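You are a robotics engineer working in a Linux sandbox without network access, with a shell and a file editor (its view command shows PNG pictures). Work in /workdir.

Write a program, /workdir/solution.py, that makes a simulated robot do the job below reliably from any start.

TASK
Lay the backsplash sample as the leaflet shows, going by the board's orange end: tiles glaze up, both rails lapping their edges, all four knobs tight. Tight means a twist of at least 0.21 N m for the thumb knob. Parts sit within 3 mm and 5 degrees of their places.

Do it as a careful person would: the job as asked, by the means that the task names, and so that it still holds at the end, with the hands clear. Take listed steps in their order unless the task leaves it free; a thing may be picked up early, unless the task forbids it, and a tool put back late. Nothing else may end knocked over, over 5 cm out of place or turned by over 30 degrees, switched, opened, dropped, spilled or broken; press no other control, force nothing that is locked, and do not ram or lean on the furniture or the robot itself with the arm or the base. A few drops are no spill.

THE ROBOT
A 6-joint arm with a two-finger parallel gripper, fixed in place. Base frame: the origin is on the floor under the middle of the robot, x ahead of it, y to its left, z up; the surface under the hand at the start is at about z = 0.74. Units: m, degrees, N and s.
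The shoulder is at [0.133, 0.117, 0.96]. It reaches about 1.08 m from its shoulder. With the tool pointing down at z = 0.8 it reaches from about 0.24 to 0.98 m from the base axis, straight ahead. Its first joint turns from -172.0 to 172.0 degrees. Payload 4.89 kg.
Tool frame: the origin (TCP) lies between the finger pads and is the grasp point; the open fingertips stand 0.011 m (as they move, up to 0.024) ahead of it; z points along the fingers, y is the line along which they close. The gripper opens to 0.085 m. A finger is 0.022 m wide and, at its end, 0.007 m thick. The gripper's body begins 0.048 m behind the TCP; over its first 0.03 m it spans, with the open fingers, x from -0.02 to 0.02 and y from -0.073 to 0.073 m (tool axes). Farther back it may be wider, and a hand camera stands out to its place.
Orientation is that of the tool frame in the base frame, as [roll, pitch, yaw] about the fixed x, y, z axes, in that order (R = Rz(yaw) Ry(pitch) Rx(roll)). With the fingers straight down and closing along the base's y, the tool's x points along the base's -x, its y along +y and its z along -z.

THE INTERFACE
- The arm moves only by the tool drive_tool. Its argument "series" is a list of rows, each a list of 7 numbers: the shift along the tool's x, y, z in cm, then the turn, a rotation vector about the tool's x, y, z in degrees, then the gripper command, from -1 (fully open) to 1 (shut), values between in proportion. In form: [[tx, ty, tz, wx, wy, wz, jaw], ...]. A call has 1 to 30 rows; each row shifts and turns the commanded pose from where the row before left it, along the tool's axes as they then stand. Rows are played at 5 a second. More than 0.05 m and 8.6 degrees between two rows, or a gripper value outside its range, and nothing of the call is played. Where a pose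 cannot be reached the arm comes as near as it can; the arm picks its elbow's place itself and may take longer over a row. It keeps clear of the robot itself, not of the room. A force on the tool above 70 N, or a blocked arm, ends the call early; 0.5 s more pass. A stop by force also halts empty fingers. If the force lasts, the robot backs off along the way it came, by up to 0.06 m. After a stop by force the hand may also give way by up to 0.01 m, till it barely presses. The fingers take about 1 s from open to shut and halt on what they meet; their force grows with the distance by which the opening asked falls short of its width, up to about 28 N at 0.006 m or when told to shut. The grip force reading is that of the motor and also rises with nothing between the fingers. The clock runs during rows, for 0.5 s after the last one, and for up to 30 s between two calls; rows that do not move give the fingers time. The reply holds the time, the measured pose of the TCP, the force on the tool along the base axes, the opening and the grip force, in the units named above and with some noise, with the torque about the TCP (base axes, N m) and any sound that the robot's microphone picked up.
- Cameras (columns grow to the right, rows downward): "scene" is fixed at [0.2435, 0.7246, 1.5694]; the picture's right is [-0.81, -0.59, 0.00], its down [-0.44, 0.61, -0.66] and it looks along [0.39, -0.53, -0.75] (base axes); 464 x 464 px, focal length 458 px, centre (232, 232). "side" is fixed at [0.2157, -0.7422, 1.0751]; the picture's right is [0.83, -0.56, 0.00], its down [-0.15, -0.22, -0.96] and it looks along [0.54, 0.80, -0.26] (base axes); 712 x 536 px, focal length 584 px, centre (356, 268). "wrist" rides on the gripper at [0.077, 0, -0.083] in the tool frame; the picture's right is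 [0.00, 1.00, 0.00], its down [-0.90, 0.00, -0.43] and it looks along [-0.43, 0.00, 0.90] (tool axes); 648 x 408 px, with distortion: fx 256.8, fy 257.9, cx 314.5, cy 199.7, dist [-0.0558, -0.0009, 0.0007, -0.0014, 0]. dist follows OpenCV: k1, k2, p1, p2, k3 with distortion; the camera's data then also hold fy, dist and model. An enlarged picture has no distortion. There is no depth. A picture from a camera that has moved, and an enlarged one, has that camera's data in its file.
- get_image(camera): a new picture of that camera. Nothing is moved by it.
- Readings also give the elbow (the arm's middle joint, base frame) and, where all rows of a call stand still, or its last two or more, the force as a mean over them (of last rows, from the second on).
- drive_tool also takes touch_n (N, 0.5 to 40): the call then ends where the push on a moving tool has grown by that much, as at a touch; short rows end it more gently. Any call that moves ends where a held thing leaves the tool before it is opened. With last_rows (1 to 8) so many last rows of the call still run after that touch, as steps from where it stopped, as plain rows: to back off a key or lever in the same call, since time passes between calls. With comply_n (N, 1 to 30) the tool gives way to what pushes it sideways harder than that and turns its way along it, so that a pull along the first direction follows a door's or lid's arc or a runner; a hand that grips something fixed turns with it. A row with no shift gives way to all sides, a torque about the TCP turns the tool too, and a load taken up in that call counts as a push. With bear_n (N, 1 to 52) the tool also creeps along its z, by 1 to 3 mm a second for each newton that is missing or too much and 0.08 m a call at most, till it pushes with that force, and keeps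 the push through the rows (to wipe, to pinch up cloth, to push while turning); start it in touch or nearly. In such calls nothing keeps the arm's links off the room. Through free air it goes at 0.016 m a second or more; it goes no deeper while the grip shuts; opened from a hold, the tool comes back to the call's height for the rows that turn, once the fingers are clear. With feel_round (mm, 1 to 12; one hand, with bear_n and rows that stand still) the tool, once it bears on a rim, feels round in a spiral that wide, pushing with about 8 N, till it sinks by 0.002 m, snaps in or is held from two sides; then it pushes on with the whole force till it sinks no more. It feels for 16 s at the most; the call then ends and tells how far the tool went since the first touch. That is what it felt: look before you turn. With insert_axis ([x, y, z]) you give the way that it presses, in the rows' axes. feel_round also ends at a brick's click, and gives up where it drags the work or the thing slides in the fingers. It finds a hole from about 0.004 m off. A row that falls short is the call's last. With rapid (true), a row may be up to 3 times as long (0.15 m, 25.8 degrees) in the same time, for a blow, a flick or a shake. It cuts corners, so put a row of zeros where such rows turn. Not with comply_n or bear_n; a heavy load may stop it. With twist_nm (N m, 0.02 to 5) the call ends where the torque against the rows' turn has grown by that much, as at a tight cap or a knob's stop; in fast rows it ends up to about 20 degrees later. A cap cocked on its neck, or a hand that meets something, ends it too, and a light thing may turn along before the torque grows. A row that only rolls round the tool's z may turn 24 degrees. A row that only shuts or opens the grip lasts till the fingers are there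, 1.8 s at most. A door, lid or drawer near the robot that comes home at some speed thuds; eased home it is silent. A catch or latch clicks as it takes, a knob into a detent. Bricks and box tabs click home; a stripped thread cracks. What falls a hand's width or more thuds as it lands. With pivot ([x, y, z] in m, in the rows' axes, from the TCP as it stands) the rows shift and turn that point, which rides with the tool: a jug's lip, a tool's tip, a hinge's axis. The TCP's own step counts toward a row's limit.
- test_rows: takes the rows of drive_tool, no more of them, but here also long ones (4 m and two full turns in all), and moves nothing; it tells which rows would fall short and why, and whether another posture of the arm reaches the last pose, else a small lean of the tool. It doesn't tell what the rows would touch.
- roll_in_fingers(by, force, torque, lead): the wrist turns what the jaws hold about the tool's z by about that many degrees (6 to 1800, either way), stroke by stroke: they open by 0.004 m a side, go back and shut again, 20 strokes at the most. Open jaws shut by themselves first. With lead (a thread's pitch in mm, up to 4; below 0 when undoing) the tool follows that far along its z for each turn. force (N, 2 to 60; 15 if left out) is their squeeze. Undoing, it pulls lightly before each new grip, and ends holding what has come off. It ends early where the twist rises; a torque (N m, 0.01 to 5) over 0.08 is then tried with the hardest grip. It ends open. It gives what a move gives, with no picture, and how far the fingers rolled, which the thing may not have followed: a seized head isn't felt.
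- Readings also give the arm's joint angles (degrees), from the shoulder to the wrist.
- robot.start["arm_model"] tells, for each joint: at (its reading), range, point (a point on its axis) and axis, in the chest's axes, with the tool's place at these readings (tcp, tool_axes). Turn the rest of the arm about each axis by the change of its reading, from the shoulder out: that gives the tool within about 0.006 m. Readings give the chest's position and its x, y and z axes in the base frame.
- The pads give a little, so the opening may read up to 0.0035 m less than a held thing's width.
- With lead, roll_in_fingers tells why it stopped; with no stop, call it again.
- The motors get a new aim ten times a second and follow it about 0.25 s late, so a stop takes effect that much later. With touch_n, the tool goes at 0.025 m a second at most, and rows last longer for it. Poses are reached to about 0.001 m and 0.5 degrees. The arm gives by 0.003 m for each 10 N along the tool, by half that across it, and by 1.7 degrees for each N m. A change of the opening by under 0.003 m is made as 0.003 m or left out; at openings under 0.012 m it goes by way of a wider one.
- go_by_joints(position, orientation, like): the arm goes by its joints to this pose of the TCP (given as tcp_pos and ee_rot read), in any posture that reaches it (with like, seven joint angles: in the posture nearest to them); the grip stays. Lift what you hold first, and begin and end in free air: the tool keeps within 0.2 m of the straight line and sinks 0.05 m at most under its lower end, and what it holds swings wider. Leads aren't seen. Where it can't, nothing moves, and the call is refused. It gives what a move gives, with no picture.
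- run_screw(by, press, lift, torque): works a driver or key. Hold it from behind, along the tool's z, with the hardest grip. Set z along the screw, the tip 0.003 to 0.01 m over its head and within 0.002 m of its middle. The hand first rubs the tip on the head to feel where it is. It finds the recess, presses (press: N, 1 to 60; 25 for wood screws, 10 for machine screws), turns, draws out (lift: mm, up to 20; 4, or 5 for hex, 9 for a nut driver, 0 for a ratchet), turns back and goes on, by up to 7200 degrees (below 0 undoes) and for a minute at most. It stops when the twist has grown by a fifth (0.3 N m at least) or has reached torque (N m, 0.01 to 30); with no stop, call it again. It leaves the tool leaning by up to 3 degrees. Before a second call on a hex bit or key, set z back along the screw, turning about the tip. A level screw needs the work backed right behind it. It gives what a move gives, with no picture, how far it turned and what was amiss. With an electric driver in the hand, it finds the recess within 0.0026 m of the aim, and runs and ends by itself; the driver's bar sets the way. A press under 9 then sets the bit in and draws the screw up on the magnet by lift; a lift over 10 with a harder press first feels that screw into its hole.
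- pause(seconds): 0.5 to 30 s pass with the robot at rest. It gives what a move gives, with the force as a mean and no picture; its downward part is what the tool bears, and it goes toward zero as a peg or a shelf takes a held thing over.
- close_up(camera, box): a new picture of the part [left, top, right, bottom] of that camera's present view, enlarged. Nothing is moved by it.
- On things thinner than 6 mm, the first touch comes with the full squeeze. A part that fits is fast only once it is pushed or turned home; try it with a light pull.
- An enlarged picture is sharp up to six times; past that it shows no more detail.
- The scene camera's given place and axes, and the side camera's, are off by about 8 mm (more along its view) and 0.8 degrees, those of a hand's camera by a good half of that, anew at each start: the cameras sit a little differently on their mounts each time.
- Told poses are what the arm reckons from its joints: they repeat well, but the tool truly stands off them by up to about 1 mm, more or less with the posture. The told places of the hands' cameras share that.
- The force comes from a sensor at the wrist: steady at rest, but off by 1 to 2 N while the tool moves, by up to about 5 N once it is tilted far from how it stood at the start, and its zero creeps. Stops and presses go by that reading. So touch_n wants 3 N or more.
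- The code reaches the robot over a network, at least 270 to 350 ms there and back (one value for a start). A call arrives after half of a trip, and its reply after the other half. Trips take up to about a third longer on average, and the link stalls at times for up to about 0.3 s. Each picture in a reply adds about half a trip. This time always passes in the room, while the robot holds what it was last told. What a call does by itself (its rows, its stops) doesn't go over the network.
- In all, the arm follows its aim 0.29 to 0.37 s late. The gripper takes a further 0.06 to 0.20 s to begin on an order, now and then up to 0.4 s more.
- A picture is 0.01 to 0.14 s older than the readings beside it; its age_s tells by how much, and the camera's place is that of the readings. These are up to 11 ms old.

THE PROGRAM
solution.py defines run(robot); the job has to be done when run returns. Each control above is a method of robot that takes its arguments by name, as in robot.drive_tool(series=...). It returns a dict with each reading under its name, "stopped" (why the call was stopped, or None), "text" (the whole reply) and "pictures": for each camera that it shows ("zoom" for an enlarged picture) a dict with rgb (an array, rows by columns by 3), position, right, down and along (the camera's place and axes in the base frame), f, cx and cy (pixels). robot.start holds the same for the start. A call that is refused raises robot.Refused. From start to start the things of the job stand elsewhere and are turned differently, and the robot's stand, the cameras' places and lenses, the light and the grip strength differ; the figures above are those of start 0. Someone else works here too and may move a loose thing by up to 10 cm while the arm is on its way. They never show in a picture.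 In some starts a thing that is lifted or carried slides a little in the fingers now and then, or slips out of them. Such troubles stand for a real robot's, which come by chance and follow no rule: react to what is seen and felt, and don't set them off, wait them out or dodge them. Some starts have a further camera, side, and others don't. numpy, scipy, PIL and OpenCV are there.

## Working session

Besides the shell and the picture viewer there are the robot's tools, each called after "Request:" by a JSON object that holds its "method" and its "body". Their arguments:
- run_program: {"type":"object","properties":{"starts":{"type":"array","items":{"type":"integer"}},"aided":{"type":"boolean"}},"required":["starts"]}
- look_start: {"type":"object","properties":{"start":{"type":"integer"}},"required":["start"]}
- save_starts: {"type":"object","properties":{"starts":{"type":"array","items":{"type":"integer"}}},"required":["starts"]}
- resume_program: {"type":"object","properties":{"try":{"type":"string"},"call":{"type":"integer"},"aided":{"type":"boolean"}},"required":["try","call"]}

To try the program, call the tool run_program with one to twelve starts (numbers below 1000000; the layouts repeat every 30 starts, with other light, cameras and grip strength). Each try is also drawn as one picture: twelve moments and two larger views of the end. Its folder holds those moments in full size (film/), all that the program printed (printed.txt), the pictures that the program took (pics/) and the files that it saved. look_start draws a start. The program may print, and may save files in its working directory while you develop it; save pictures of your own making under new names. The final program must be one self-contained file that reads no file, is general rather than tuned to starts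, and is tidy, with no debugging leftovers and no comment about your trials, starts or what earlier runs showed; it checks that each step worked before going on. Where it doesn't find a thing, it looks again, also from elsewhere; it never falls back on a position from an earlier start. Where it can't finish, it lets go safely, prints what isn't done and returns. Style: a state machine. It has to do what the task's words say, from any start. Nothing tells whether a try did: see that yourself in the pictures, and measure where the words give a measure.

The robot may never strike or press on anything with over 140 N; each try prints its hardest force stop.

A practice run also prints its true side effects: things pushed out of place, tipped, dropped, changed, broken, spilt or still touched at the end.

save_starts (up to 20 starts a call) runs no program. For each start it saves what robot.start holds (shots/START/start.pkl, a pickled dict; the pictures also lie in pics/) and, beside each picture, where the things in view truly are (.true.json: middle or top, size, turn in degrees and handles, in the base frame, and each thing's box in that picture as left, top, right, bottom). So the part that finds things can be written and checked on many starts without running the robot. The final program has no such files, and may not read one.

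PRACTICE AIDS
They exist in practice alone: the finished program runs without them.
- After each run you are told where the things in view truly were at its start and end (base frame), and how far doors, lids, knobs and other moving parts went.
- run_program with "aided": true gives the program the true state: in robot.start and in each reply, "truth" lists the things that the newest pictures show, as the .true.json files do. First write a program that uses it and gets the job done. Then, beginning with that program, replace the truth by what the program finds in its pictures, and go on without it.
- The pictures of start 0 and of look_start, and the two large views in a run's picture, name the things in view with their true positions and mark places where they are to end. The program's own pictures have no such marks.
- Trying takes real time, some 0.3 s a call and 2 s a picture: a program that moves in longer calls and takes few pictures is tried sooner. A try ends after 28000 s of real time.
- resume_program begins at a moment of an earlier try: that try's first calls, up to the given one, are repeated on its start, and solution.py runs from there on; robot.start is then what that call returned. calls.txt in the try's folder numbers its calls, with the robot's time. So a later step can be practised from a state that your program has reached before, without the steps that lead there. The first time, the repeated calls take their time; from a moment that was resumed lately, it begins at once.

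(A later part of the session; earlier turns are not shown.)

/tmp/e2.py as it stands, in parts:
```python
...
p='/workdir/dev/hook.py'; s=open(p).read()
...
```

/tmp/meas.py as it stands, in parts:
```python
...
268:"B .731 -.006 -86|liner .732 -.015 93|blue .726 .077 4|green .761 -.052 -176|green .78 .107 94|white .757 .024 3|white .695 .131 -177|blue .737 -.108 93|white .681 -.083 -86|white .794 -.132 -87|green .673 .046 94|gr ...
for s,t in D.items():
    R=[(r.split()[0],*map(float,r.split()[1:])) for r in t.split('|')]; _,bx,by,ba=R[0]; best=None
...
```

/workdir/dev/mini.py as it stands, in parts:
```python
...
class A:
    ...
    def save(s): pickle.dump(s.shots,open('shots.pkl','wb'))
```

Request:
{"method": "run_program", "body": {"starts": [272,275,278,281,284,287,290,293,296,299]}}

```text
start 272: the program ran to its end; ended at 2078 s after 707 calls; force stops 0; side effects: none; picture: runs/029_start272/film.png
truly, at the start (base frame, m): tile sample board middle [0.816, 0.045, 0.764], turned -88.0 degrees; black liner tile middle [0.636, 0.051, 0.746], turned -24.0 degrees; blue square tile middle [1.007, 0.42, 0.746], turned -38.0 degrees; green long tile middle [0.661, 0.369, 0.746], turned -78.0 degrees; green long tile middle [0.618, 0.547, 0.746], turned 101.0 degrees; white long tile middle [0.798, 0.368, 0.746], turned 2.0 degrees; white long tile middle [0.81, 0.558, 0.746], turned -92.0 degrees; blue square tile middle [0.941, -0.283, 0.746], turned 50.0 degrees; white long tile middle [0.632, -0.272, 0.746], turned -10.0 degrees; white long tile middle [0.658, -0.402, 0.746], turned 107.0 degrees; green long tile middle [0.76, -0.295, 0.746], turned -1.0 degrees; green long tile middle [0.793, -0.436, 0.746], turned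 35.0 degrees; edge rail middle [0.771, 0.276, 0.748], turned 180.0 degrees; edge rail middle [0.74, -0.196, 0.748], turned 1.0 degrees; thumb knob middle [0.646, 0.218, 0.748], turned -93.0 degrees; thumb knob middle [0.588, 0.199, 0.748], turned -7.0 degrees
truly, at the end (base frame, m): tile sample board middle [0.816, 0.045, 0.764], turned -88.0 degrees; black liner tile middle [0.817, 0.035, 0.766], turned -88.0 degrees; blue square tile middle [0.819, -0.058, 0.766], turned -88.0 degrees; green long tile middle [0.793, -0.114, 0.766], turned -178.0 degrees; green long tile middle [0.758, 0.098, 0.766], turned 92.0 degrees; white long tile middle [0.783, 0.182, 0.766], turned 2.0 degrees; white long tile middle [0.763, -0.033, 0.766], turned 92.0 degrees; blue square tile middle [0.813, 0.128, 0.766], turned 92.0 degrees; white long tile middle [0.842, 0.074, 0.766], turned 2.0 degrees; white long tile middle [0.876, -0.084, 0.766], turned -88.0 degrees; green long tile middle [0.867, 0.158, 0.766], turned -88.0 degrees; green long tile middle [0.845, -0.002, 0.766], turned 2.0 degrees; edge rail middle [0.724, 0.031, 0.768], turned -88.0 degrees; edge rail middle [0.908, 0.037, 0.768], turned 92.0 degrees; thumb knob middle [0.714, 0.161, 0.785], turned -103.0 degrees; thumb knob middle [0.723, -0.099, 0.785], turned -42.0 degrees
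pick: the green part is no longer in its place
The sample is laid.

start 275: the program ran to its end; ended at 2231 s after 775 calls; force stops 0; side effects: none; picture: runs/029_start275/film.png
truly, at the start (base frame, m): tile sample board middle [0.855, 0.054, 0.764], turned -92.0 degrees; black liner tile middle [0.673, 0.001, 0.746], turned -19.0 degrees; blue square tile middle [1.0, 0.398, 0.746], turned 12.0 degrees; green long tile middle [0.693, 0.409, 0.746], turned 159.0 degrees; green long tile middle [0.738, 0.509, 0.746], turned -12.0 degrees; white long tile middle [0.896, 0.387, 0.746], turned 11.0 degrees; white long tile middle [0.92, 0.505, 0.746], turned 67.0 degrees; blue square tile middle [0.98, -0.323, 0.746], turned -7.0 degrees; white long tile middle [0.711, -0.275, 0.746], turned -16.0 degrees; white long tile middle [0.707, -0.456, 0.746], turned 121.0 degrees; green long tile middle [0.895, -0.283, 0.746], turned -90.0 degrees; green long tile middle [0.873, -0.423, 0.746], turned 39.0 degrees; edge rail middle [0.805, 0.294, 0.748], turned 180.0 degrees; edge rail middle [0.805, -0.194, 0.748], turned 0.0 degrees; thumb knob middle [0.698, 0.201, 0.748], turned -106.0 degrees; thumb knob middle [0.609, 0.196, 0.748], turned -151.0 degrees
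truly, at the end (base frame, m): tile sample board middle [0.852, 0.053, 0.764], turned -91.0 degrees; black liner tile middle [0.852, 0.044, 0.766], turned -91.0 degrees; blue square tile middle [0.849, -0.049, 0.766], turned -1.0 degrees; green long tile middle [0.799, 0.109, 0.766], turned -91.0 degrees; green long tile middle [0.91, 0.163, 0.766], turned -91.0 degrees; white long tile middle [0.905, -0.078, 0.766], turned 89.0 degrees; white long tile middle [0.796, -0.022, 0.766], turned -91.0 degrees; blue square tile middle [0.854, 0.136, 0.766], turned -1.0 degrees; white long tile middle [0.88, 0.081, 0.766], turned -1.0 degrees; white long tile middle [0.827, 0.192, 0.766], turned 179.0 degrees; green long tile middle [0.879, 0.005, 0.766], turned -1.0 degrees; green long tile middle [0.821, -0.104, 0.766], turned -1.0 degrees; edge rail middle [0.76, 0.045, 0.768], turned -91.0 degrees; edge rail middle [0.943, 0.041, 0.768], turned 89.0 degrees; thumb knob middle [0.752, -0.085, 0.785], turned -135.0 degrees; thumb knob middle [0.947, -0.088, 0.785], turned -172.0 degrees
pick: the green part is no longer in its place
The sample is laid.

start 278: the program ran to its end; ended at 1974 s after 683 calls; force stops 0; side effects: none; picture: runs/029_start278/film.png
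truly, at the start (base frame, m): tile sample board middle [0.723, 0.192, 0.764], turned -89.0 degrees; black liner tile middle [0.548, 0.26, 0.746], turned 2.0 degrees; blue square tile middle [0.916, 0.609, 0.746], turned 51.0 degrees; green long tile middle [0.523, 0.55, 0.746], turned 11.0 degrees; green long tile middle [0.512, 0.679, 0.746], turned -120.0 degrees; white long tile middle [0.685, 0.518, 0.746], turned -12.0 degrees; white long tile middle [0.696, 0.635, 0.746], turned 106.0 degrees; blue square tile middle [0.916, -0.076, 0.746], turned 13.0 degrees; white long tile middle [0.552, -0.127, 0.746], turned 4.0 degrees; white long tile middle [0.518, -0.23, 0.746], turned 59.0 degrees; green long tile middle [0.726, -0.14, 0.746], turned 3.0 degrees; green long tile middle [0.78, -0.256, 0.746], turned 15.0 degrees; edge rail middle [0.655, 0.445, 0.748], turned -180.0 degrees; edge rail middle [0.647, -0.047, 0.748], turned 1.0 degrees; thumb knob middle [0.541, 0.383, 0.748], turned -68.0 degrees; thumb knob middle [0.505, 0.231, 0.748], turned 179.0 degrees
truly, at the end (base frame, m): tile sample board middle [0.723, 0.192, 0.764], turned -90.0 degrees; black liner tile middle [0.723, 0.182, 0.766], turned -90.0 degrees; blue square tile middle [0.723, 0.089, 0.766], turned 0.0 degrees; green long tile middle [0.696, 0.033, 0.766], turned 0.0 degrees; green long tile middle [0.778, 0.303, 0.766], turned 90.0 degrees; white long tile middle [0.694, 0.33, 0.766], turned 0.0 degrees; white long tile middle [0.779, 0.062, 0.766], turned 91.0 degrees; blue square tile middle [0.722, 0.275, 0.766], turned 0.0 degrees; white long tile middle [0.75, 0.22, 0.766], turned 0.0 degrees; white long tile middle [0.668, 0.115, 0.766], turned 91.0 degrees;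 green long tile middle [0.667, 0.247, 0.766], turned 89.0 degrees; green long tile middle [0.75, 0.144, 0.766], turned 1.0 degrees; edge rail middle [0.63, 0.181, 0.768], turned -90.0 degrees; edge rail middle [0.814, 0.182, 0.768], turned 90.0 degrees; thumb knob middle [0.821, 0.053, 0.785], turned -123.0 degrees; thumb knob middle [0.819, 0.313, 0.785], turned 152.0 degrees
The sample is laid.

start 281: the program ran to its end; ended at 2563 s after 929 calls; force stops 0; side effects: none; picture: runs/029_start281/film.png
truly, at the start (base frame, m): tile sample board middle [0.723, 0.097, 0.764], turned -90.0 degrees; black liner tile middle [0.476, 0.101, 0.746], turned -2.0 degrees; blue square tile middle [0.921, 0.451, 0.746], turned 118.0 degrees; green long tile middle [0.558, 0.412, 0.746], turned 172.0 degrees; green long tile middle [0.545, 0.561, 0.746], turned 1.0 degrees; white long tile middle [0.669, 0.434, 0.746], turned 93.0 degrees; white long tile middle [0.684, 0.572, 0.746], turned 26.0 degrees; blue square tile middle [0.854, -0.194, 0.746], turned -9.0 degrees; white long tile middle [0.595, -0.25, 0.746], turned 0.0 degrees; white long tile middle [0.569, -0.368, 0.746], turned 8.0 degrees; green long tile middle [0.742, -0.253, 0.746], turned 171.0 degrees; green long tile middle [0.785, -0.387, 0.746], turned 35.0 degrees; edge rail middle [0.659, 0.344, 0.748], turned -180.0 degrees; edge rail middle [0.629, -0.146, 0.748], turned -4.0 degrees; thumb knob middle [0.562, 0.158, 0.748], turned -104.0 degrees; thumb knob middle [0.536, 0.287, 0.748], turned 106.0 degrees
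truly, at the end (base frame, m): tile sample board middle [0.722, 0.097, 0.764], turned -90.0 degrees; black liner tile middle [0.722, 0.088, 0.766], turned -90.0 degrees; blue square tile middle [0.722, -0.005, 0.766], turned 90.0 degrees; green long tile middle [0.667, 0.152, 0.766], turned -89.0 degrees; green long tile middle [0.749, 0.049, 0.766], turned 0.0 degrees; white long tile middle [0.667, 0.021, 0.766], turned 90.0 degrees; white long tile middle [0.749, 0.125, 0.766], turned 0.0 degrees; blue square tile middle [0.722, 0.181, 0.766], turned 0.0 degrees; white long tile middle [0.695, 0.235, 0.766], turned 0.0 degrees; white long tile middle [0.777, -0.034, 0.766], turned 90.0 degrees; green long tile middle [0.777, 0.208, 0.766], turned 90.0 degrees; green long tile middle [0.694, -0.06, 0.766], turned 1.0 degrees; edge rail middle [0.631, 0.088, 0.768], turned -90.0 degrees; edge rail middle [0.814, 0.087, 0.768], turned 90.0 degrees; thumb knob middle [0.625, -0.043, 0.785], turned -132.0 degrees; thumb knob middle [0.625, 0.217, 0.785], turned 69.0 degrees
align: stopped in row 9: the held thing left the tool; the commanded pose is now the measured one
align: stopped in row 5: the held thing left the tool; the commanded pose is now the measured one
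align: stopped in row 14: the held thing left the tool; the commanded pose is now the measured one
align: the rail part has slid in the fingers
The sample is laid.

start 284: the program ran to its end; ended at 1992 s after 725 calls; force stops 0; side effects: none; picture: runs/029_start284/film.png
truly, at the start (base frame, m): tile sample board middle [0.726, -0.004, 0.764], turned -93.0 degrees; black liner tile middle [0.534, -0.008, 0.746], turned 13.0 degrees; blue square tile middle [0.955, 0.282, 0.746], turned 61.0 degrees; green long tile middle [0.52, 0.336, 0.746], turned -136.0 degrees; green long tile middle [0.579, 0.478, 0.746], turned -74.0 degrees; white long tile middle [0.666, 0.314, 0.746], turned -10.0 degrees; white long tile middle [0.774, 0.483, 0.746], turned 42.0 degrees; blue square tile middle [0.748, -0.4, 0.746], turned 153.0 degrees; white long tile middle [0.53, -0.332, 0.746], turned 11.0 degrees; white long tile middle [0.504, -0.485, 0.746], turned 121.0 degrees; green long tile middle [0.696, -0.324, 0.746], turned -2.0 degrees; green long tile middle [0.68, -0.516, 0.746], turned -121.0 degrees; edge rail middle [0.68, 0.241, 0.748], turned -179.0 degrees; edge rail middle [0.631, -0.259, 0.748], turned 2.0 degrees; thumb knob middle [0.492, 0.189, 0.748], turned -93.0 degrees; thumb knob middle [0.539, 0.131, 0.748], turned -61.0 degrees
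truly, at the end (base frame, m): tile sample board middle [0.725, -0.003, 0.764], turned -93.0 degrees; black liner tile middle [0.724, -0.014, 0.766], turned 87.0 degrees; blue square tile middle [0.721, -0.106, 0.766], turned 87.0 degrees; green long tile middle [0.787, 0.105, 0.766], turned 87.0 degrees; green long tile middle [0.75, -0.053, 0.766], turned 177.0 degrees; white long tile middle [0.773, -0.137, 0.766], turned 87.0 degrees; white long tile middle [0.755, 0.023, 0.766], turned -3.0 degrees; blue square tile middle [0.73, 0.079, 0.766], turned 176.0 degrees; white long tile middle [0.666, -0.076, 0.766], turned -93.0 degrees; white long tile middle [0.707, 0.136, 0.766], turned 177.0 degrees; green long tile middle [0.674, 0.055, 0.766], turned 87.0 degrees; green long tile middle [0.689, -0.16, 0.766], turned -3.0 degrees; edge rail middle [0.817, -0.018, 0.768], turned 87.0 degrees; edge rail middle [0.634, -0.008, 0.768], turned -93.0 degrees; thumb knob middle [0.829, 0.111, 0.785], turned -115.0 degrees; thumb knob middle [0.635, 0.122, 0.785], turned -65.0 degrees
pick: the liner part is no longer in its place
The sample is laid.

start 287: the program ran to its end; ended at 2043 s after 707 calls; force stops 0; side effects: none; picture: runs/029_start287/film.png
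truly, at the start (base frame, m): tile sample board middle [0.698, 0.21, 0.764], turned -93.0 degrees; black liner tile middle [0.513, 0.152, 0.746], turned 9.0 degrees; blue square tile middle [0.909, 0.516, 0.746], turned 105.0 degrees; green long tile middle [0.53, 0.558, 0.746], turned -90.0 degrees; green long tile middle [0.585, 0.694, 0.746], turned 172.0 degrees; white long tile middle [0.703, 0.526, 0.746], turned -6.0 degrees; white long tile middle [0.808, 0.661, 0.746], turned -121.0 degrees; blue square tile middle [0.796, -0.136, 0.746], turned 100.0 degrees; white long tile middle [0.554, -0.137, 0.746], turned -178.0 degrees; white long tile middle [0.511, -0.289, 0.746], turned 28.0 degrees; green long tile middle [0.693, -0.113, 0.746], turned -3.0 degrees; green long tile middle [0.751, -0.312, 0.746], turned 55.0 degrees; edge rail middle [0.646, 0.453, 0.748], turned 180.0 degrees; edge rail middle [0.655, -0.044, 0.748], turned 0.0 degrees; thumb knob middle [0.52, 0.389, 0.748], turned 142.0 degrees; thumb knob middle [0.487, 0.273, 0.748], turned 66.0 degrees
truly, at the end (base frame, m): tile sample board middle [0.698, 0.21, 0.764], turned -93.0 degrees; black liner tile middle [0.698, 0.2, 0.766], turned -93.0 degrees; blue square tile middle [0.691, 0.107, 0.766], turned 87.0 degrees; green long tile middle [0.645, 0.268, 0.766], turned -94.0 degrees; green long tile middle [0.722, 0.16, 0.766], turned 177.0 degrees; white long tile middle [0.677, 0.349, 0.766], turned -3.0 degrees; white long tile middle [0.639, 0.137, 0.766], turned -93.0 degrees; blue square tile middle [0.702, 0.292, 0.766], turned 87.0 degrees; white long tile middle [0.726, 0.236, 0.766], turned 177.0 degrees; white long tile middle [0.746, 0.076, 0.766], turned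 87.0 degrees; green long tile middle [0.758, 0.316, 0.766], turned -93.0 degrees; green long tile middle [0.661, 0.053, 0.766], turned -3.0 degrees; edge rail middle [0.605, 0.204, 0.768], turned -93.0 degrees; edge rail middle [0.789, 0.195, 0.768], turned 87.0 degrees; thumb knob middle [0.801, 0.324, 0.785], turned 105.0 degrees; thumb knob middle [0.607, 0.335, 0.785], turned 57.0 degrees
The sample is laid.

start 290: the program ran to its end; ended at 1935 s after 677 calls; force stops 0; side effects: none; picture: runs/029_start290/film.png
truly, at the start (base frame, m): tile sample board middle [0.719, 0.044, 0.764], turned -84.0 degrees; black liner tile middle [0.539, 0.0, 0.746], turned 166.0 degrees; blue square tile middle [0.892, 0.445, 0.746], turned 141.0 degrees; green long tile middle [0.551, 0.393, 0.746], turned -15.0 degrees; green long tile middle [0.56, 0.534, 0.746], turned -107.0 degrees; white long tile middle [0.706, 0.392, 0.746], turned -10.0 degrees; white long tile middle [0.692, 0.504, 0.746], turned -157.0 degrees; blue square tile middle [0.889, -0.31, 0.746], turned -64.0 degrees; white long tile middle [0.549, -0.316, 0.746], turned 26.0 degrees; white long tile middle [0.627, -0.473, 0.746], turned -13.0 degrees; green long tile middle [0.769, -0.285, 0.746], turned -6.0 degrees; green long tile middle [0.685, -0.356, 0.746], turned 0.0 degrees; edge rail middle [0.667, 0.299, 0.748], turned 175.0 degrees; edge rail middle [0.642, -0.203, 0.748], turned -2.0 degrees; thumb knob middle [0.482, 0.231, 0.748], turned 168.0 degrees; thumb knob middle [0.513, 0.175, 0.748], turned -70.0 degrees
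truly, at the end (base frame, m): tile sample board middle [0.719, 0.044, 0.764], turned -84.0 degrees; black liner tile middle [0.719, 0.034, 0.766], turned 96.0 degrees; blue square tile middle [0.73, -0.059, 0.766], turned 97.0 degrees; green long tile middle [0.708, -0.117, 0.766], turned 6.0 degrees; green long tile middle [0.658, 0.092, 0.766], turned -84.0 degrees; white long tile middle [0.788, -0.08, 0.766], turned 96.0 degrees; white long tile middle [0.743, 0.074, 0.766], turned -174.0 degrees; blue square tile middle [0.71, 0.126, 0.766], turned 6.0 degrees; white long tile middle [0.672, -0.037, 0.766], turned -84.0 degrees; white long tile middle [0.676, 0.178, 0.766], turned 7.0 degrees; green long tile middle [0.761, 0.16, 0.766], turned -83.0 degrees; green long tile middle [0.751, -0.001, 0.766], turned 6.0 degrees; edge rail middle [0.628, 0.024, 0.768], turned -84.0 degrees; edge rail middle [0.812, 0.043, 0.768], turned 96.0 degrees; thumb knob middle [0.637, -0.106, 0.785], turned 121.0 degrees; thumb knob middle [0.831, -0.085, 0.785], turned -109.0 degrees
The sample is laid.

start 293: the program ran to its end; ended at 2059 s after 712 calls; force stops 0; side effects: none; picture: runs/029_start293/film.png
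truly, at the start (base frame, m): tile sample board middle [0.719, 0.062, 0.764], turned -91.0 degrees; black liner tile middle [0.572, -0.039, 0.746], turned -180.0 degrees; blue square tile middle [0.895, 0.372, 0.746], turned -125.0 degrees; green long tile middle [0.552, 0.369, 0.746], turned 10.0 degrees; green long tile middle [0.494, 0.558, 0.746], turned -63.0 degrees; white long tile middle [0.707, 0.374, 0.746], turned 12.0 degrees; white long tile middle [0.533, 0.449, 0.746], turned -3.0 degrees; blue square tile middle [0.817, -0.357, 0.746], turned 5.0 degrees; white long tile middle [0.522, -0.264, 0.746], turned -4.0 degrees; white long tile middle [0.56, -0.368, 0.746], turned 153.0 degrees; green long tile middle [0.704, -0.295, 0.746], turned -71.0 degrees; green long tile middle [0.708, -0.45, 0.746], turned 173.0 degrees; edge rail middle [0.655, 0.295, 0.748], turned -180.0 degrees; edge rail middle [0.655, -0.194, 0.748], turned 0.0 degrees; thumb knob middle [0.541, 0.201, 0.748], turned -82.0 degrees; thumb knob middle [0.505, 0.087, 0.748], turned 172.0 degrees
truly, at the end (base frame, m): tile sample board middle [0.719, 0.062, 0.764], turned -91.0 degrees; black liner tile middle [0.718, 0.052, 0.766], turned -91.0 degrees; blue square tile middle [0.716, -0.042, 0.766], turned 179.0 degrees; green long tile middle [0.776, 0.171, 0.766], turned -91.0 degrees; green long tile middle [0.688, -0.096, 0.766], turned 180.0 degrees; white long tile middle [0.694, 0.2, 0.766], turned -1.0 degrees; white long tile middle [0.663, -0.012, 0.766], turned -91.0 degrees; blue square tile middle [0.72, 0.145, 0.766], turned -1.0 degrees; white long tile middle [0.771, -0.07, 0.766], turned 88.0 degrees; white long tile middle [0.747, 0.089, 0.766],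 turned 179.0 degrees; green long tile middle [0.745, 0.013, 0.766], turned -2.0 degrees; green long tile middle [0.665, 0.118, 0.766], turned -91.0 degrees; edge rail middle [0.627, 0.053, 0.768], turned -91.0 degrees; edge rail middle [0.81, 0.049, 0.768], turned 89.0 degrees; thumb knob middle [0.814, -0.08, 0.785], turned -126.0 degrees; thumb knob middle [0.619, -0.076, 0.785], turned 148.0 degrees
pick: the rail part is no longer in its place
The sample is laid.

start 296: the program ran to its end; ended at 2010 s after 733 calls; force stops 0; side effects: none; picture: runs/029_start296/film.png
truly, at the start (base frame, m): tile sample board middle [0.656, 0.115, 0.764], turned -91.0 degrees; black liner tile middle [0.493, 0.084, 0.746], turned -162.0 degrees; blue square tile middle [0.888, 0.422, 0.746], turned -8.0 degrees; green long tile middle [0.545, 0.44, 0.746], turned 126.0 degrees; green long tile middle [0.618, 0.57, 0.746], turned -156.0 degrees; white long tile middle [0.673, 0.442, 0.746], turned -5.0 degrees; white long tile middle [0.856, 0.531, 0.746], turned -177.0 degrees; blue square tile middle [0.799, -0.215, 0.746], turned 79.0 degrees; white long tile middle [0.521, -0.208, 0.746], turned 0.0 degrees; white long tile middle [0.598, -0.342, 0.746], turned -6.0 degrees; green long tile middle [0.662, -0.232, 0.746], turned 8.0 degrees; green long tile middle [0.832, -0.334, 0.746], turned 166.0 degrees; edge rail middle [0.655, 0.345, 0.748], turned -180.0 degrees; edge rail middle [0.703, -0.13, 0.748], turned -2.0 degrees; thumb knob middle [0.487, 0.274, 0.748], turned -147.0 degrees; thumb knob middle [0.456, 0.215, 0.748], turned -11.0 degrees
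truly, at the end (base frame, m): tile sample board middle [0.655, 0.115, 0.764], turned -91.0 degrees; black liner tile middle [0.656, 0.105, 0.766], turned -91.0 degrees; blue square tile middle [0.653, 0.012, 0.766], turned -1.0 degrees; green long tile middle [0.624, -0.042, 0.766], turned -1.0 degrees; green long tile middle [0.601, 0.171, 0.766], turned -91.0 degrees; white long tile middle [0.709, -0.017, 0.766], turned 89.0 degrees; white long tile middle [0.599, 0.04, 0.766], turned -91.0 degrees; blue square tile middle [0.656, 0.197, 0.766], turned 89.0 degrees; white long tile middle [0.683, 0.142, 0.766], turned -1.0 degrees; white long tile middle [0.63, 0.254, 0.766], turned 0.0 degrees; green long tile middle [0.681, 0.067, 0.766], turned -1.0 degrees; green long tile middle [0.712, 0.225, 0.766], turned 89.0 degrees; edge rail middle [0.563, 0.106, 0.768], turned -91.0 degrees; edge rail middle [0.747, 0.103, 0.768], turned 89.0 degrees; thumb knob middle [0.755, 0.233, 0.785], turned -176.0 degrees; thumb knob middle [0.555, -0.023, 0.785], turned -53.0 degrees
The sample is laid.

start 299: the program ran to its end; ended at 3052 s after 1035 calls; force stops 0; side effects: none; picture: runs/029_start299/film.png
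truly, at the start (base frame, m): tile sample board middle [0.773, 0.193, 0.764], turned -97.0 degrees; black liner tile middle [0.53, 0.221, 0.746], turned -1.0 degrees; blue square tile middle [0.903, 0.469, 0.746], turned -80.0 degrees; green long tile middle [0.599, 0.526, 0.746], turned 2.0 degrees; green long tile middle [0.57, 0.638, 0.746], turned 101.0 degrees; white long tile middle [0.77, 0.525, 0.746], turned -3.0 degrees; white long tile middle [0.815, 0.661, 0.746], turned 9.0 degrees; blue square tile middle [0.91, -0.121, 0.746], turned 8.0 degrees; white long tile middle [0.587, -0.183, 0.746], turned -2.0 degrees; white long tile middle [0.585, -0.348, 0.746], turned -11.0 degrees; green long tile middle [0.715, -0.172, 0.746], turned 98.0 degrees; green long tile middle [0.821, -0.241, 0.746], turned 155.0 degrees; edge rail middle [0.665, 0.453, 0.748], turned 0.0 degrees; edge rail middle [0.705, -0.044, 0.748], turned 0.0 degrees; thumb knob middle [0.544, 0.382, 0.748], turned -74.0 degrees; thumb knob middle [0.577, 0.197, 0.748], turned -2.0 degrees
truly, at the end (base frame, m): tile sample board middle [0.773, 0.193, 0.764], turned -97.0 degrees; black liner tile middle [0.773, 0.183, 0.766], turned -97.0 degrees; blue square tile middle [0.762, 0.09, 0.766], turned -96.0 degrees; green long tile middle [0.84, 0.296, 0.766], turned 84.0 degrees; green long tile middle [0.725, 0.254, 0.766], turned 83.0 degrees; white long tile middle [0.813, 0.056, 0.766], turned 84.0 degrees; white long tile middle [0.71, 0.124, 0.766], turned 83.0 degrees; blue square tile middle [0.783, 0.275, 0.766], turned -7.0 degrees; white long tile middle [0.803, 0.217, 0.766], turned -7.0 degrees; white long tile middle [0.761, 0.333, 0.766], turned -7.0 degrees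; green long tile middle [0.727, 0.039, 0.766], turned 173.0 degrees; green long tile middle [0.794, 0.142, 0.766], turned -7.0 degrees; edge rail middle [0.681, 0.193, 0.768], turned -96.0 degrees; edge rail middle [0.863, 0.173, 0.768], turned 84.0 degrees; thumb knob middle [0.884, 0.301, 0.785], turned -97.0 degrees; thumb knob middle [0.66, 0.065, 0.785], turned -3.0 degrees
align: stopped in row 8: the held thing left the tool; the commanded pose is now the measured one
pick: the blue part isn't in the fingers as it should be
align: the green part has slid in the fingers
align: the green part has slid in the fingers
align: stopped in row 5: the held thing left the tool; the commanded pose is now the measured one
align: stopped in row 6: the held thing left the tool; the commanded pose is now the measured one
align: stopped in row 9: the held thing left the tool; the commanded pose is now the measured one
The sample is laid.
```

```bash
cd /workdir && python - <<'E'
s=open('/tmp/meas.py').read()
i=s.index('D={'); j=s.index('for s,t in D.items()')
D='''D={272:"B .816 .045 -88|liner .817 .035 -88|blue .819 -.058 -88|green .793 -.114 -178|green .758 .098 92|white .783 .182 2|white .763 -.033 92|blue .813 .128 92|white .842 .074 2|white .876 -.084 -88|green .867 .158 -88|green .845 -.002 2|rail .724 .031 -88|rail .908 .037 92|knob .714 .161 0|knob .723 -.099 0",
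275:"B .852 .053 -91|liner .852 .044 -91|blue .849 -.049 -1|green .799 .109 -91|green .91 .163 -91|white .905 -.078 89|white .796 -.022 -91|blue .854 .136 -1|white .88 .081 -1|white .827 .192 179|green .879 .005 -1|green .821 -.104 -1|rail .76 .045 -91|rail .943 .041 89|knob .752 -.085 0|knob .947 -.088 0",
278:"B .723 .192 -90|liner .723 .182 -90|blue .723 .089 0|green .696 .033 0|green .778 .303 90|white .694 .33 0|white .779 .062 91|blue .722 .275 0|white .75 .22 0|white .668 .115 91|green .667 .247 89|green .75 .144 1|rail .63 .181 -90|rail .814 .182 90|knob .821 .053 0|knob .819 .313 0",
281:"B .722 .097 -90|liner .722 .088 -90|blue .722 -.005 90|green .667 .152 -89|green .749 .049 0|white .667 .021 90|white .749 .125 0|blue .722 .181 0|white .695 .235 0|white .777 -.034 90|green .777 .208 90|green .694 -.06 1|rail .631 .088 -90|rail .814 .087 90|knob .625 -.043 0|knob .625 .217 0",
284:"B .725 -.003 -93|liner .724 -.014 87|blue .721 -.106 87|green .787 .105 87|green .75 -.053 177|white .773 -.137 87|white .755 .023 -3|blue .73 .079 176|white .666 -.076 -93|white .707 .136 177|green .674 .055 87|green .689 -.16 -3|rail .817 -.018 87|rail .634 -.008 -93|knob .829 .111 0|knob .635 .122 0",
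287:"B .698 .21 -93|liner .698 .2 -93|blue .691 .107 87|green .645 .268 -94|green .722 .16 177|white .677 .349 -3|white .639 .137 -93|blue .702 .292 87|white .726 .236 177|white .746 .076 87|green .758 .316 -93|green .661 .053 -3|rail .605 .204 -93|rail .789 .195 87|knob .801 .324 0|knob .607 .335 0",
290:"B .719 .044 -84|liner .719 .034 96|blue .73 -.059 97|green .708 -.117 6|green .658 .092 -84|white .788 -.08 96|white .743 .074 -174|blue .71 .126 6|white .672 -.037 -84|white .676 .178 7|green .761 .16 -83|green .751 -.001 6|rail .628 .024 -84|rail .812 .043 96|knob .637 -.106 0|knob .831 -.085 0",
293:"B .719 .062 -91|liner .718 .052 -91|blue .716 -.042 179|green .776 .171 -91|green .688 -.096 180|white .694 .2 -1|white .663 -.012 -91|blue .72 .145 -1|white .771 -.07 88|white .747 .089 179|green .745 .013 -2|green .665 .118 -91|rail .627 .053 -91|rail .81 .049 89|knob .814 -.08 0|knob .619 -.076 0",
296:"B .655 .115 -91|liner .656 .105 -91|blue .653 .012 -1|green .624 -.042 -1|green .601 .171 -91|white .709 -.017 89|white .599 .04 -91|blue .656 .197 89|white .683 .142 -1|white .63 .254 0|green .681 .067 -1|green .712 .225 89|rail .563 .106 -91|rail .747 .103 89|knob .755 .233 0|knob .555 -.023 0",
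299:"B .773 .193 -97|liner .773 .183 -97|blue .762 .09 -96|green .84 .296 84|green .725 .254 83|white .813 .056 84|white .71 .124 83|blue .783 .275 -7|white .803 .217 -7|white .761 .333 -7|green .727 .039 173|green .794 .142 -7|rail .681 .193 -96|rail .863 .173 84|knob .884 .301 0|knob .66 .065 0"}
'''
open('/tmp/meas2.py','w').write(s[:i]+D+s[j:])
E
python -B /tmp/meas2.py; cmp solution.py dev/final_b.py && cmp solution.py runs/029_start299/solution.py && echo "solution.py is the file that ran"; grep -c "DEV\|pickle\|open(" solution.py
python - <<'E'
import glob
from PIL import Image,ImageDraw
M=Image.new('RGB',(4*380,5*240))
for i,s in enumerate(range(272,300,3)):
    f=sorted(glob.glob(f'/workdir/runs/029_start{s}/pics/*_zoom.png'),key=lambda p:int(p.split('/')[-1].split('_')[0]))[-2:]
    for j,g in enumerate(f):
        im=Image.open(g).convert('RGB').resize((380,240)); ImageDraw.Draw(im).text((4,4),str(s),fill=(255,255,0)); M.paste(im,((i%2*2+j)*380,i//2*240))
M.save('/tmp/ends.png')
E
```

```text
272 mean 0.7 max 1.4 mm, max 0.1 deg, distinct seats 15
275 mean 0.7 max 1.4 mm, max 0.1 deg, distinct seats 15
278 mean 0.7 max 1.3 mm, max 1.4 deg, distinct seats 15
281 mean 0.7 max 1.4 mm, max 1.0 deg, distinct seats 15
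284 mean 1.0 max 1.8 mm, max 0.8 deg, distinct seats 15
287 mean 0.9 max 1.6 mm, max 1.0 deg, distinct seats 15
290 mean 0.7 max 1.3 mm, max 0.8 deg, distinct seats 15
293 mean 0.7 max 1.5 mm, max 1.1 deg, distinct seats 15
296 mean 0.7 max 1.6 mm, max 1.1 deg, distinct seats 15
299 mean 0.7 max 1.1 mm, max 0.6 deg, distinct seats 15
solution.py is the file that ran
0
```

View /tmp/ends.png

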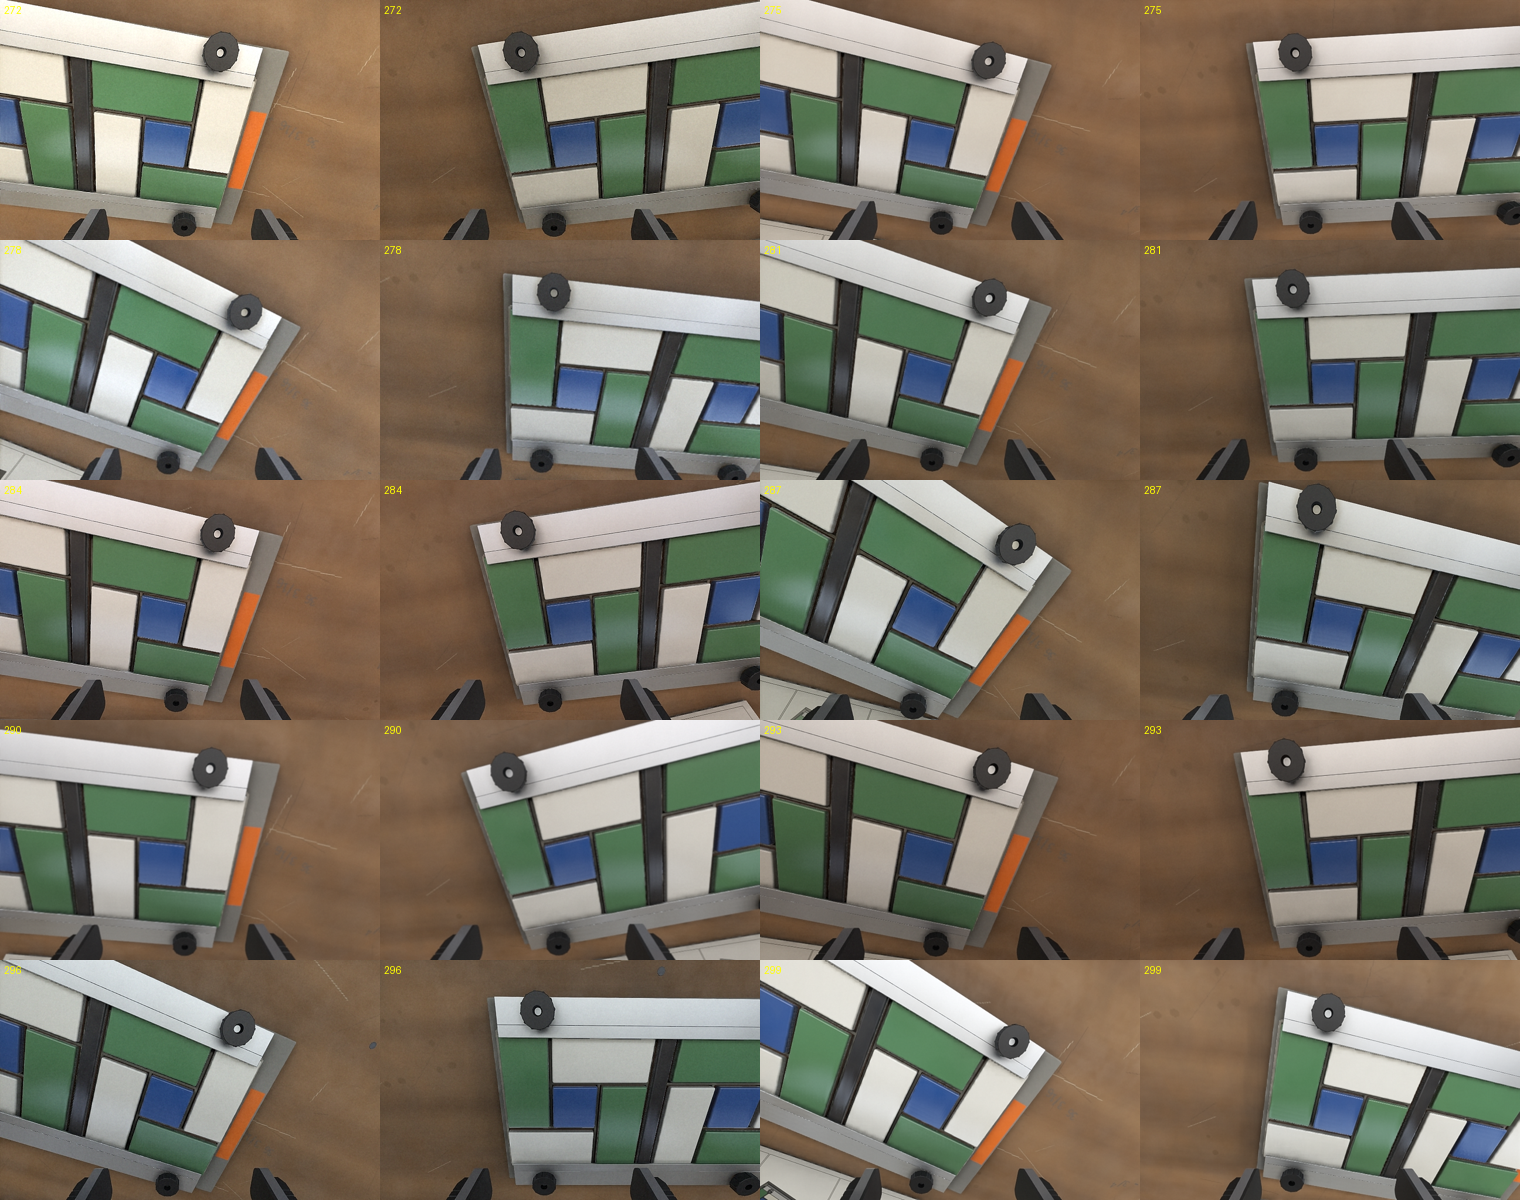

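View /workdir/runs/029_start299/film.png

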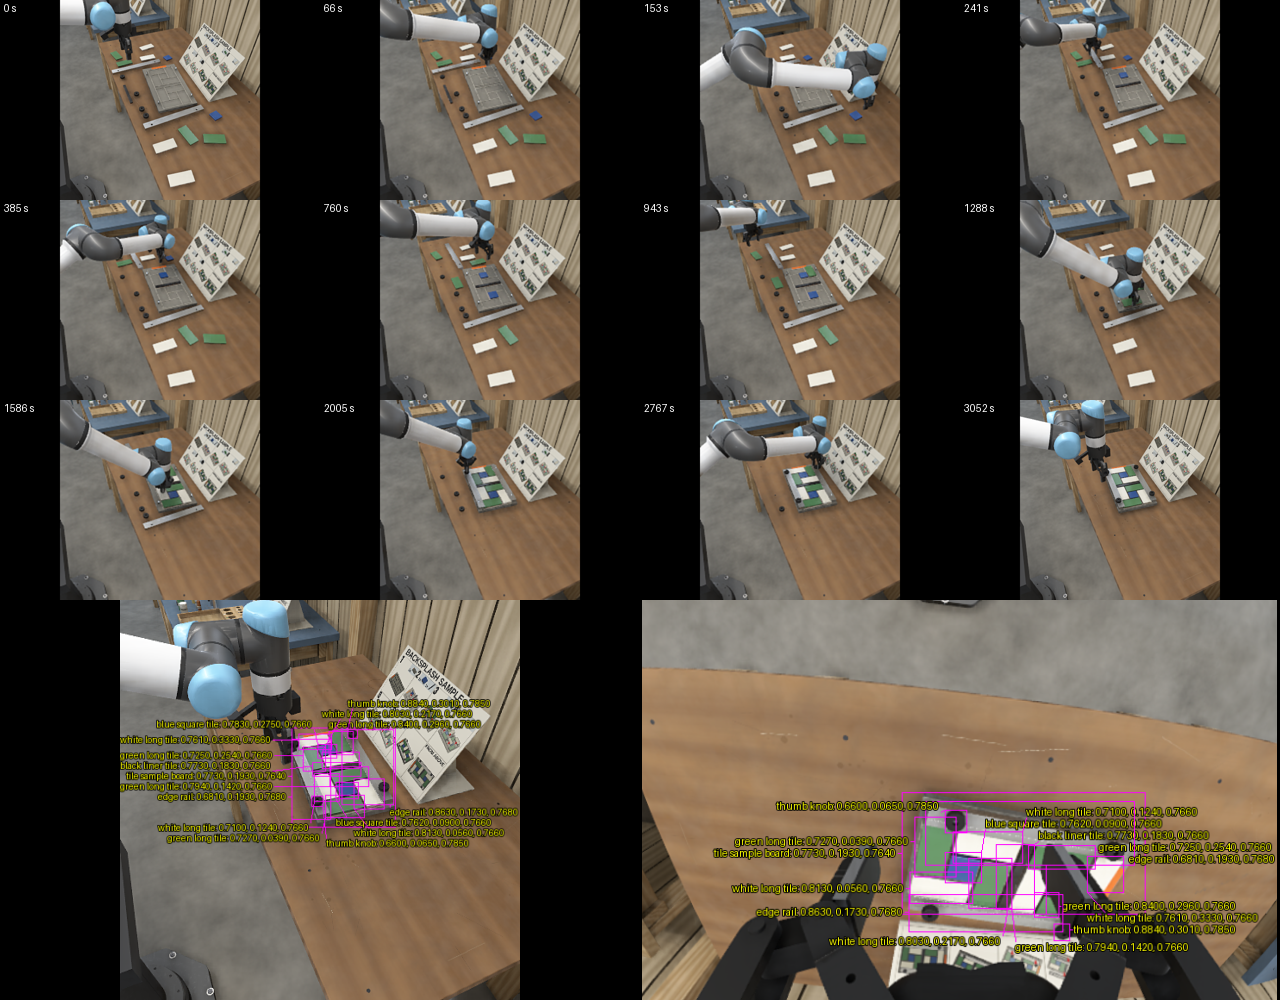

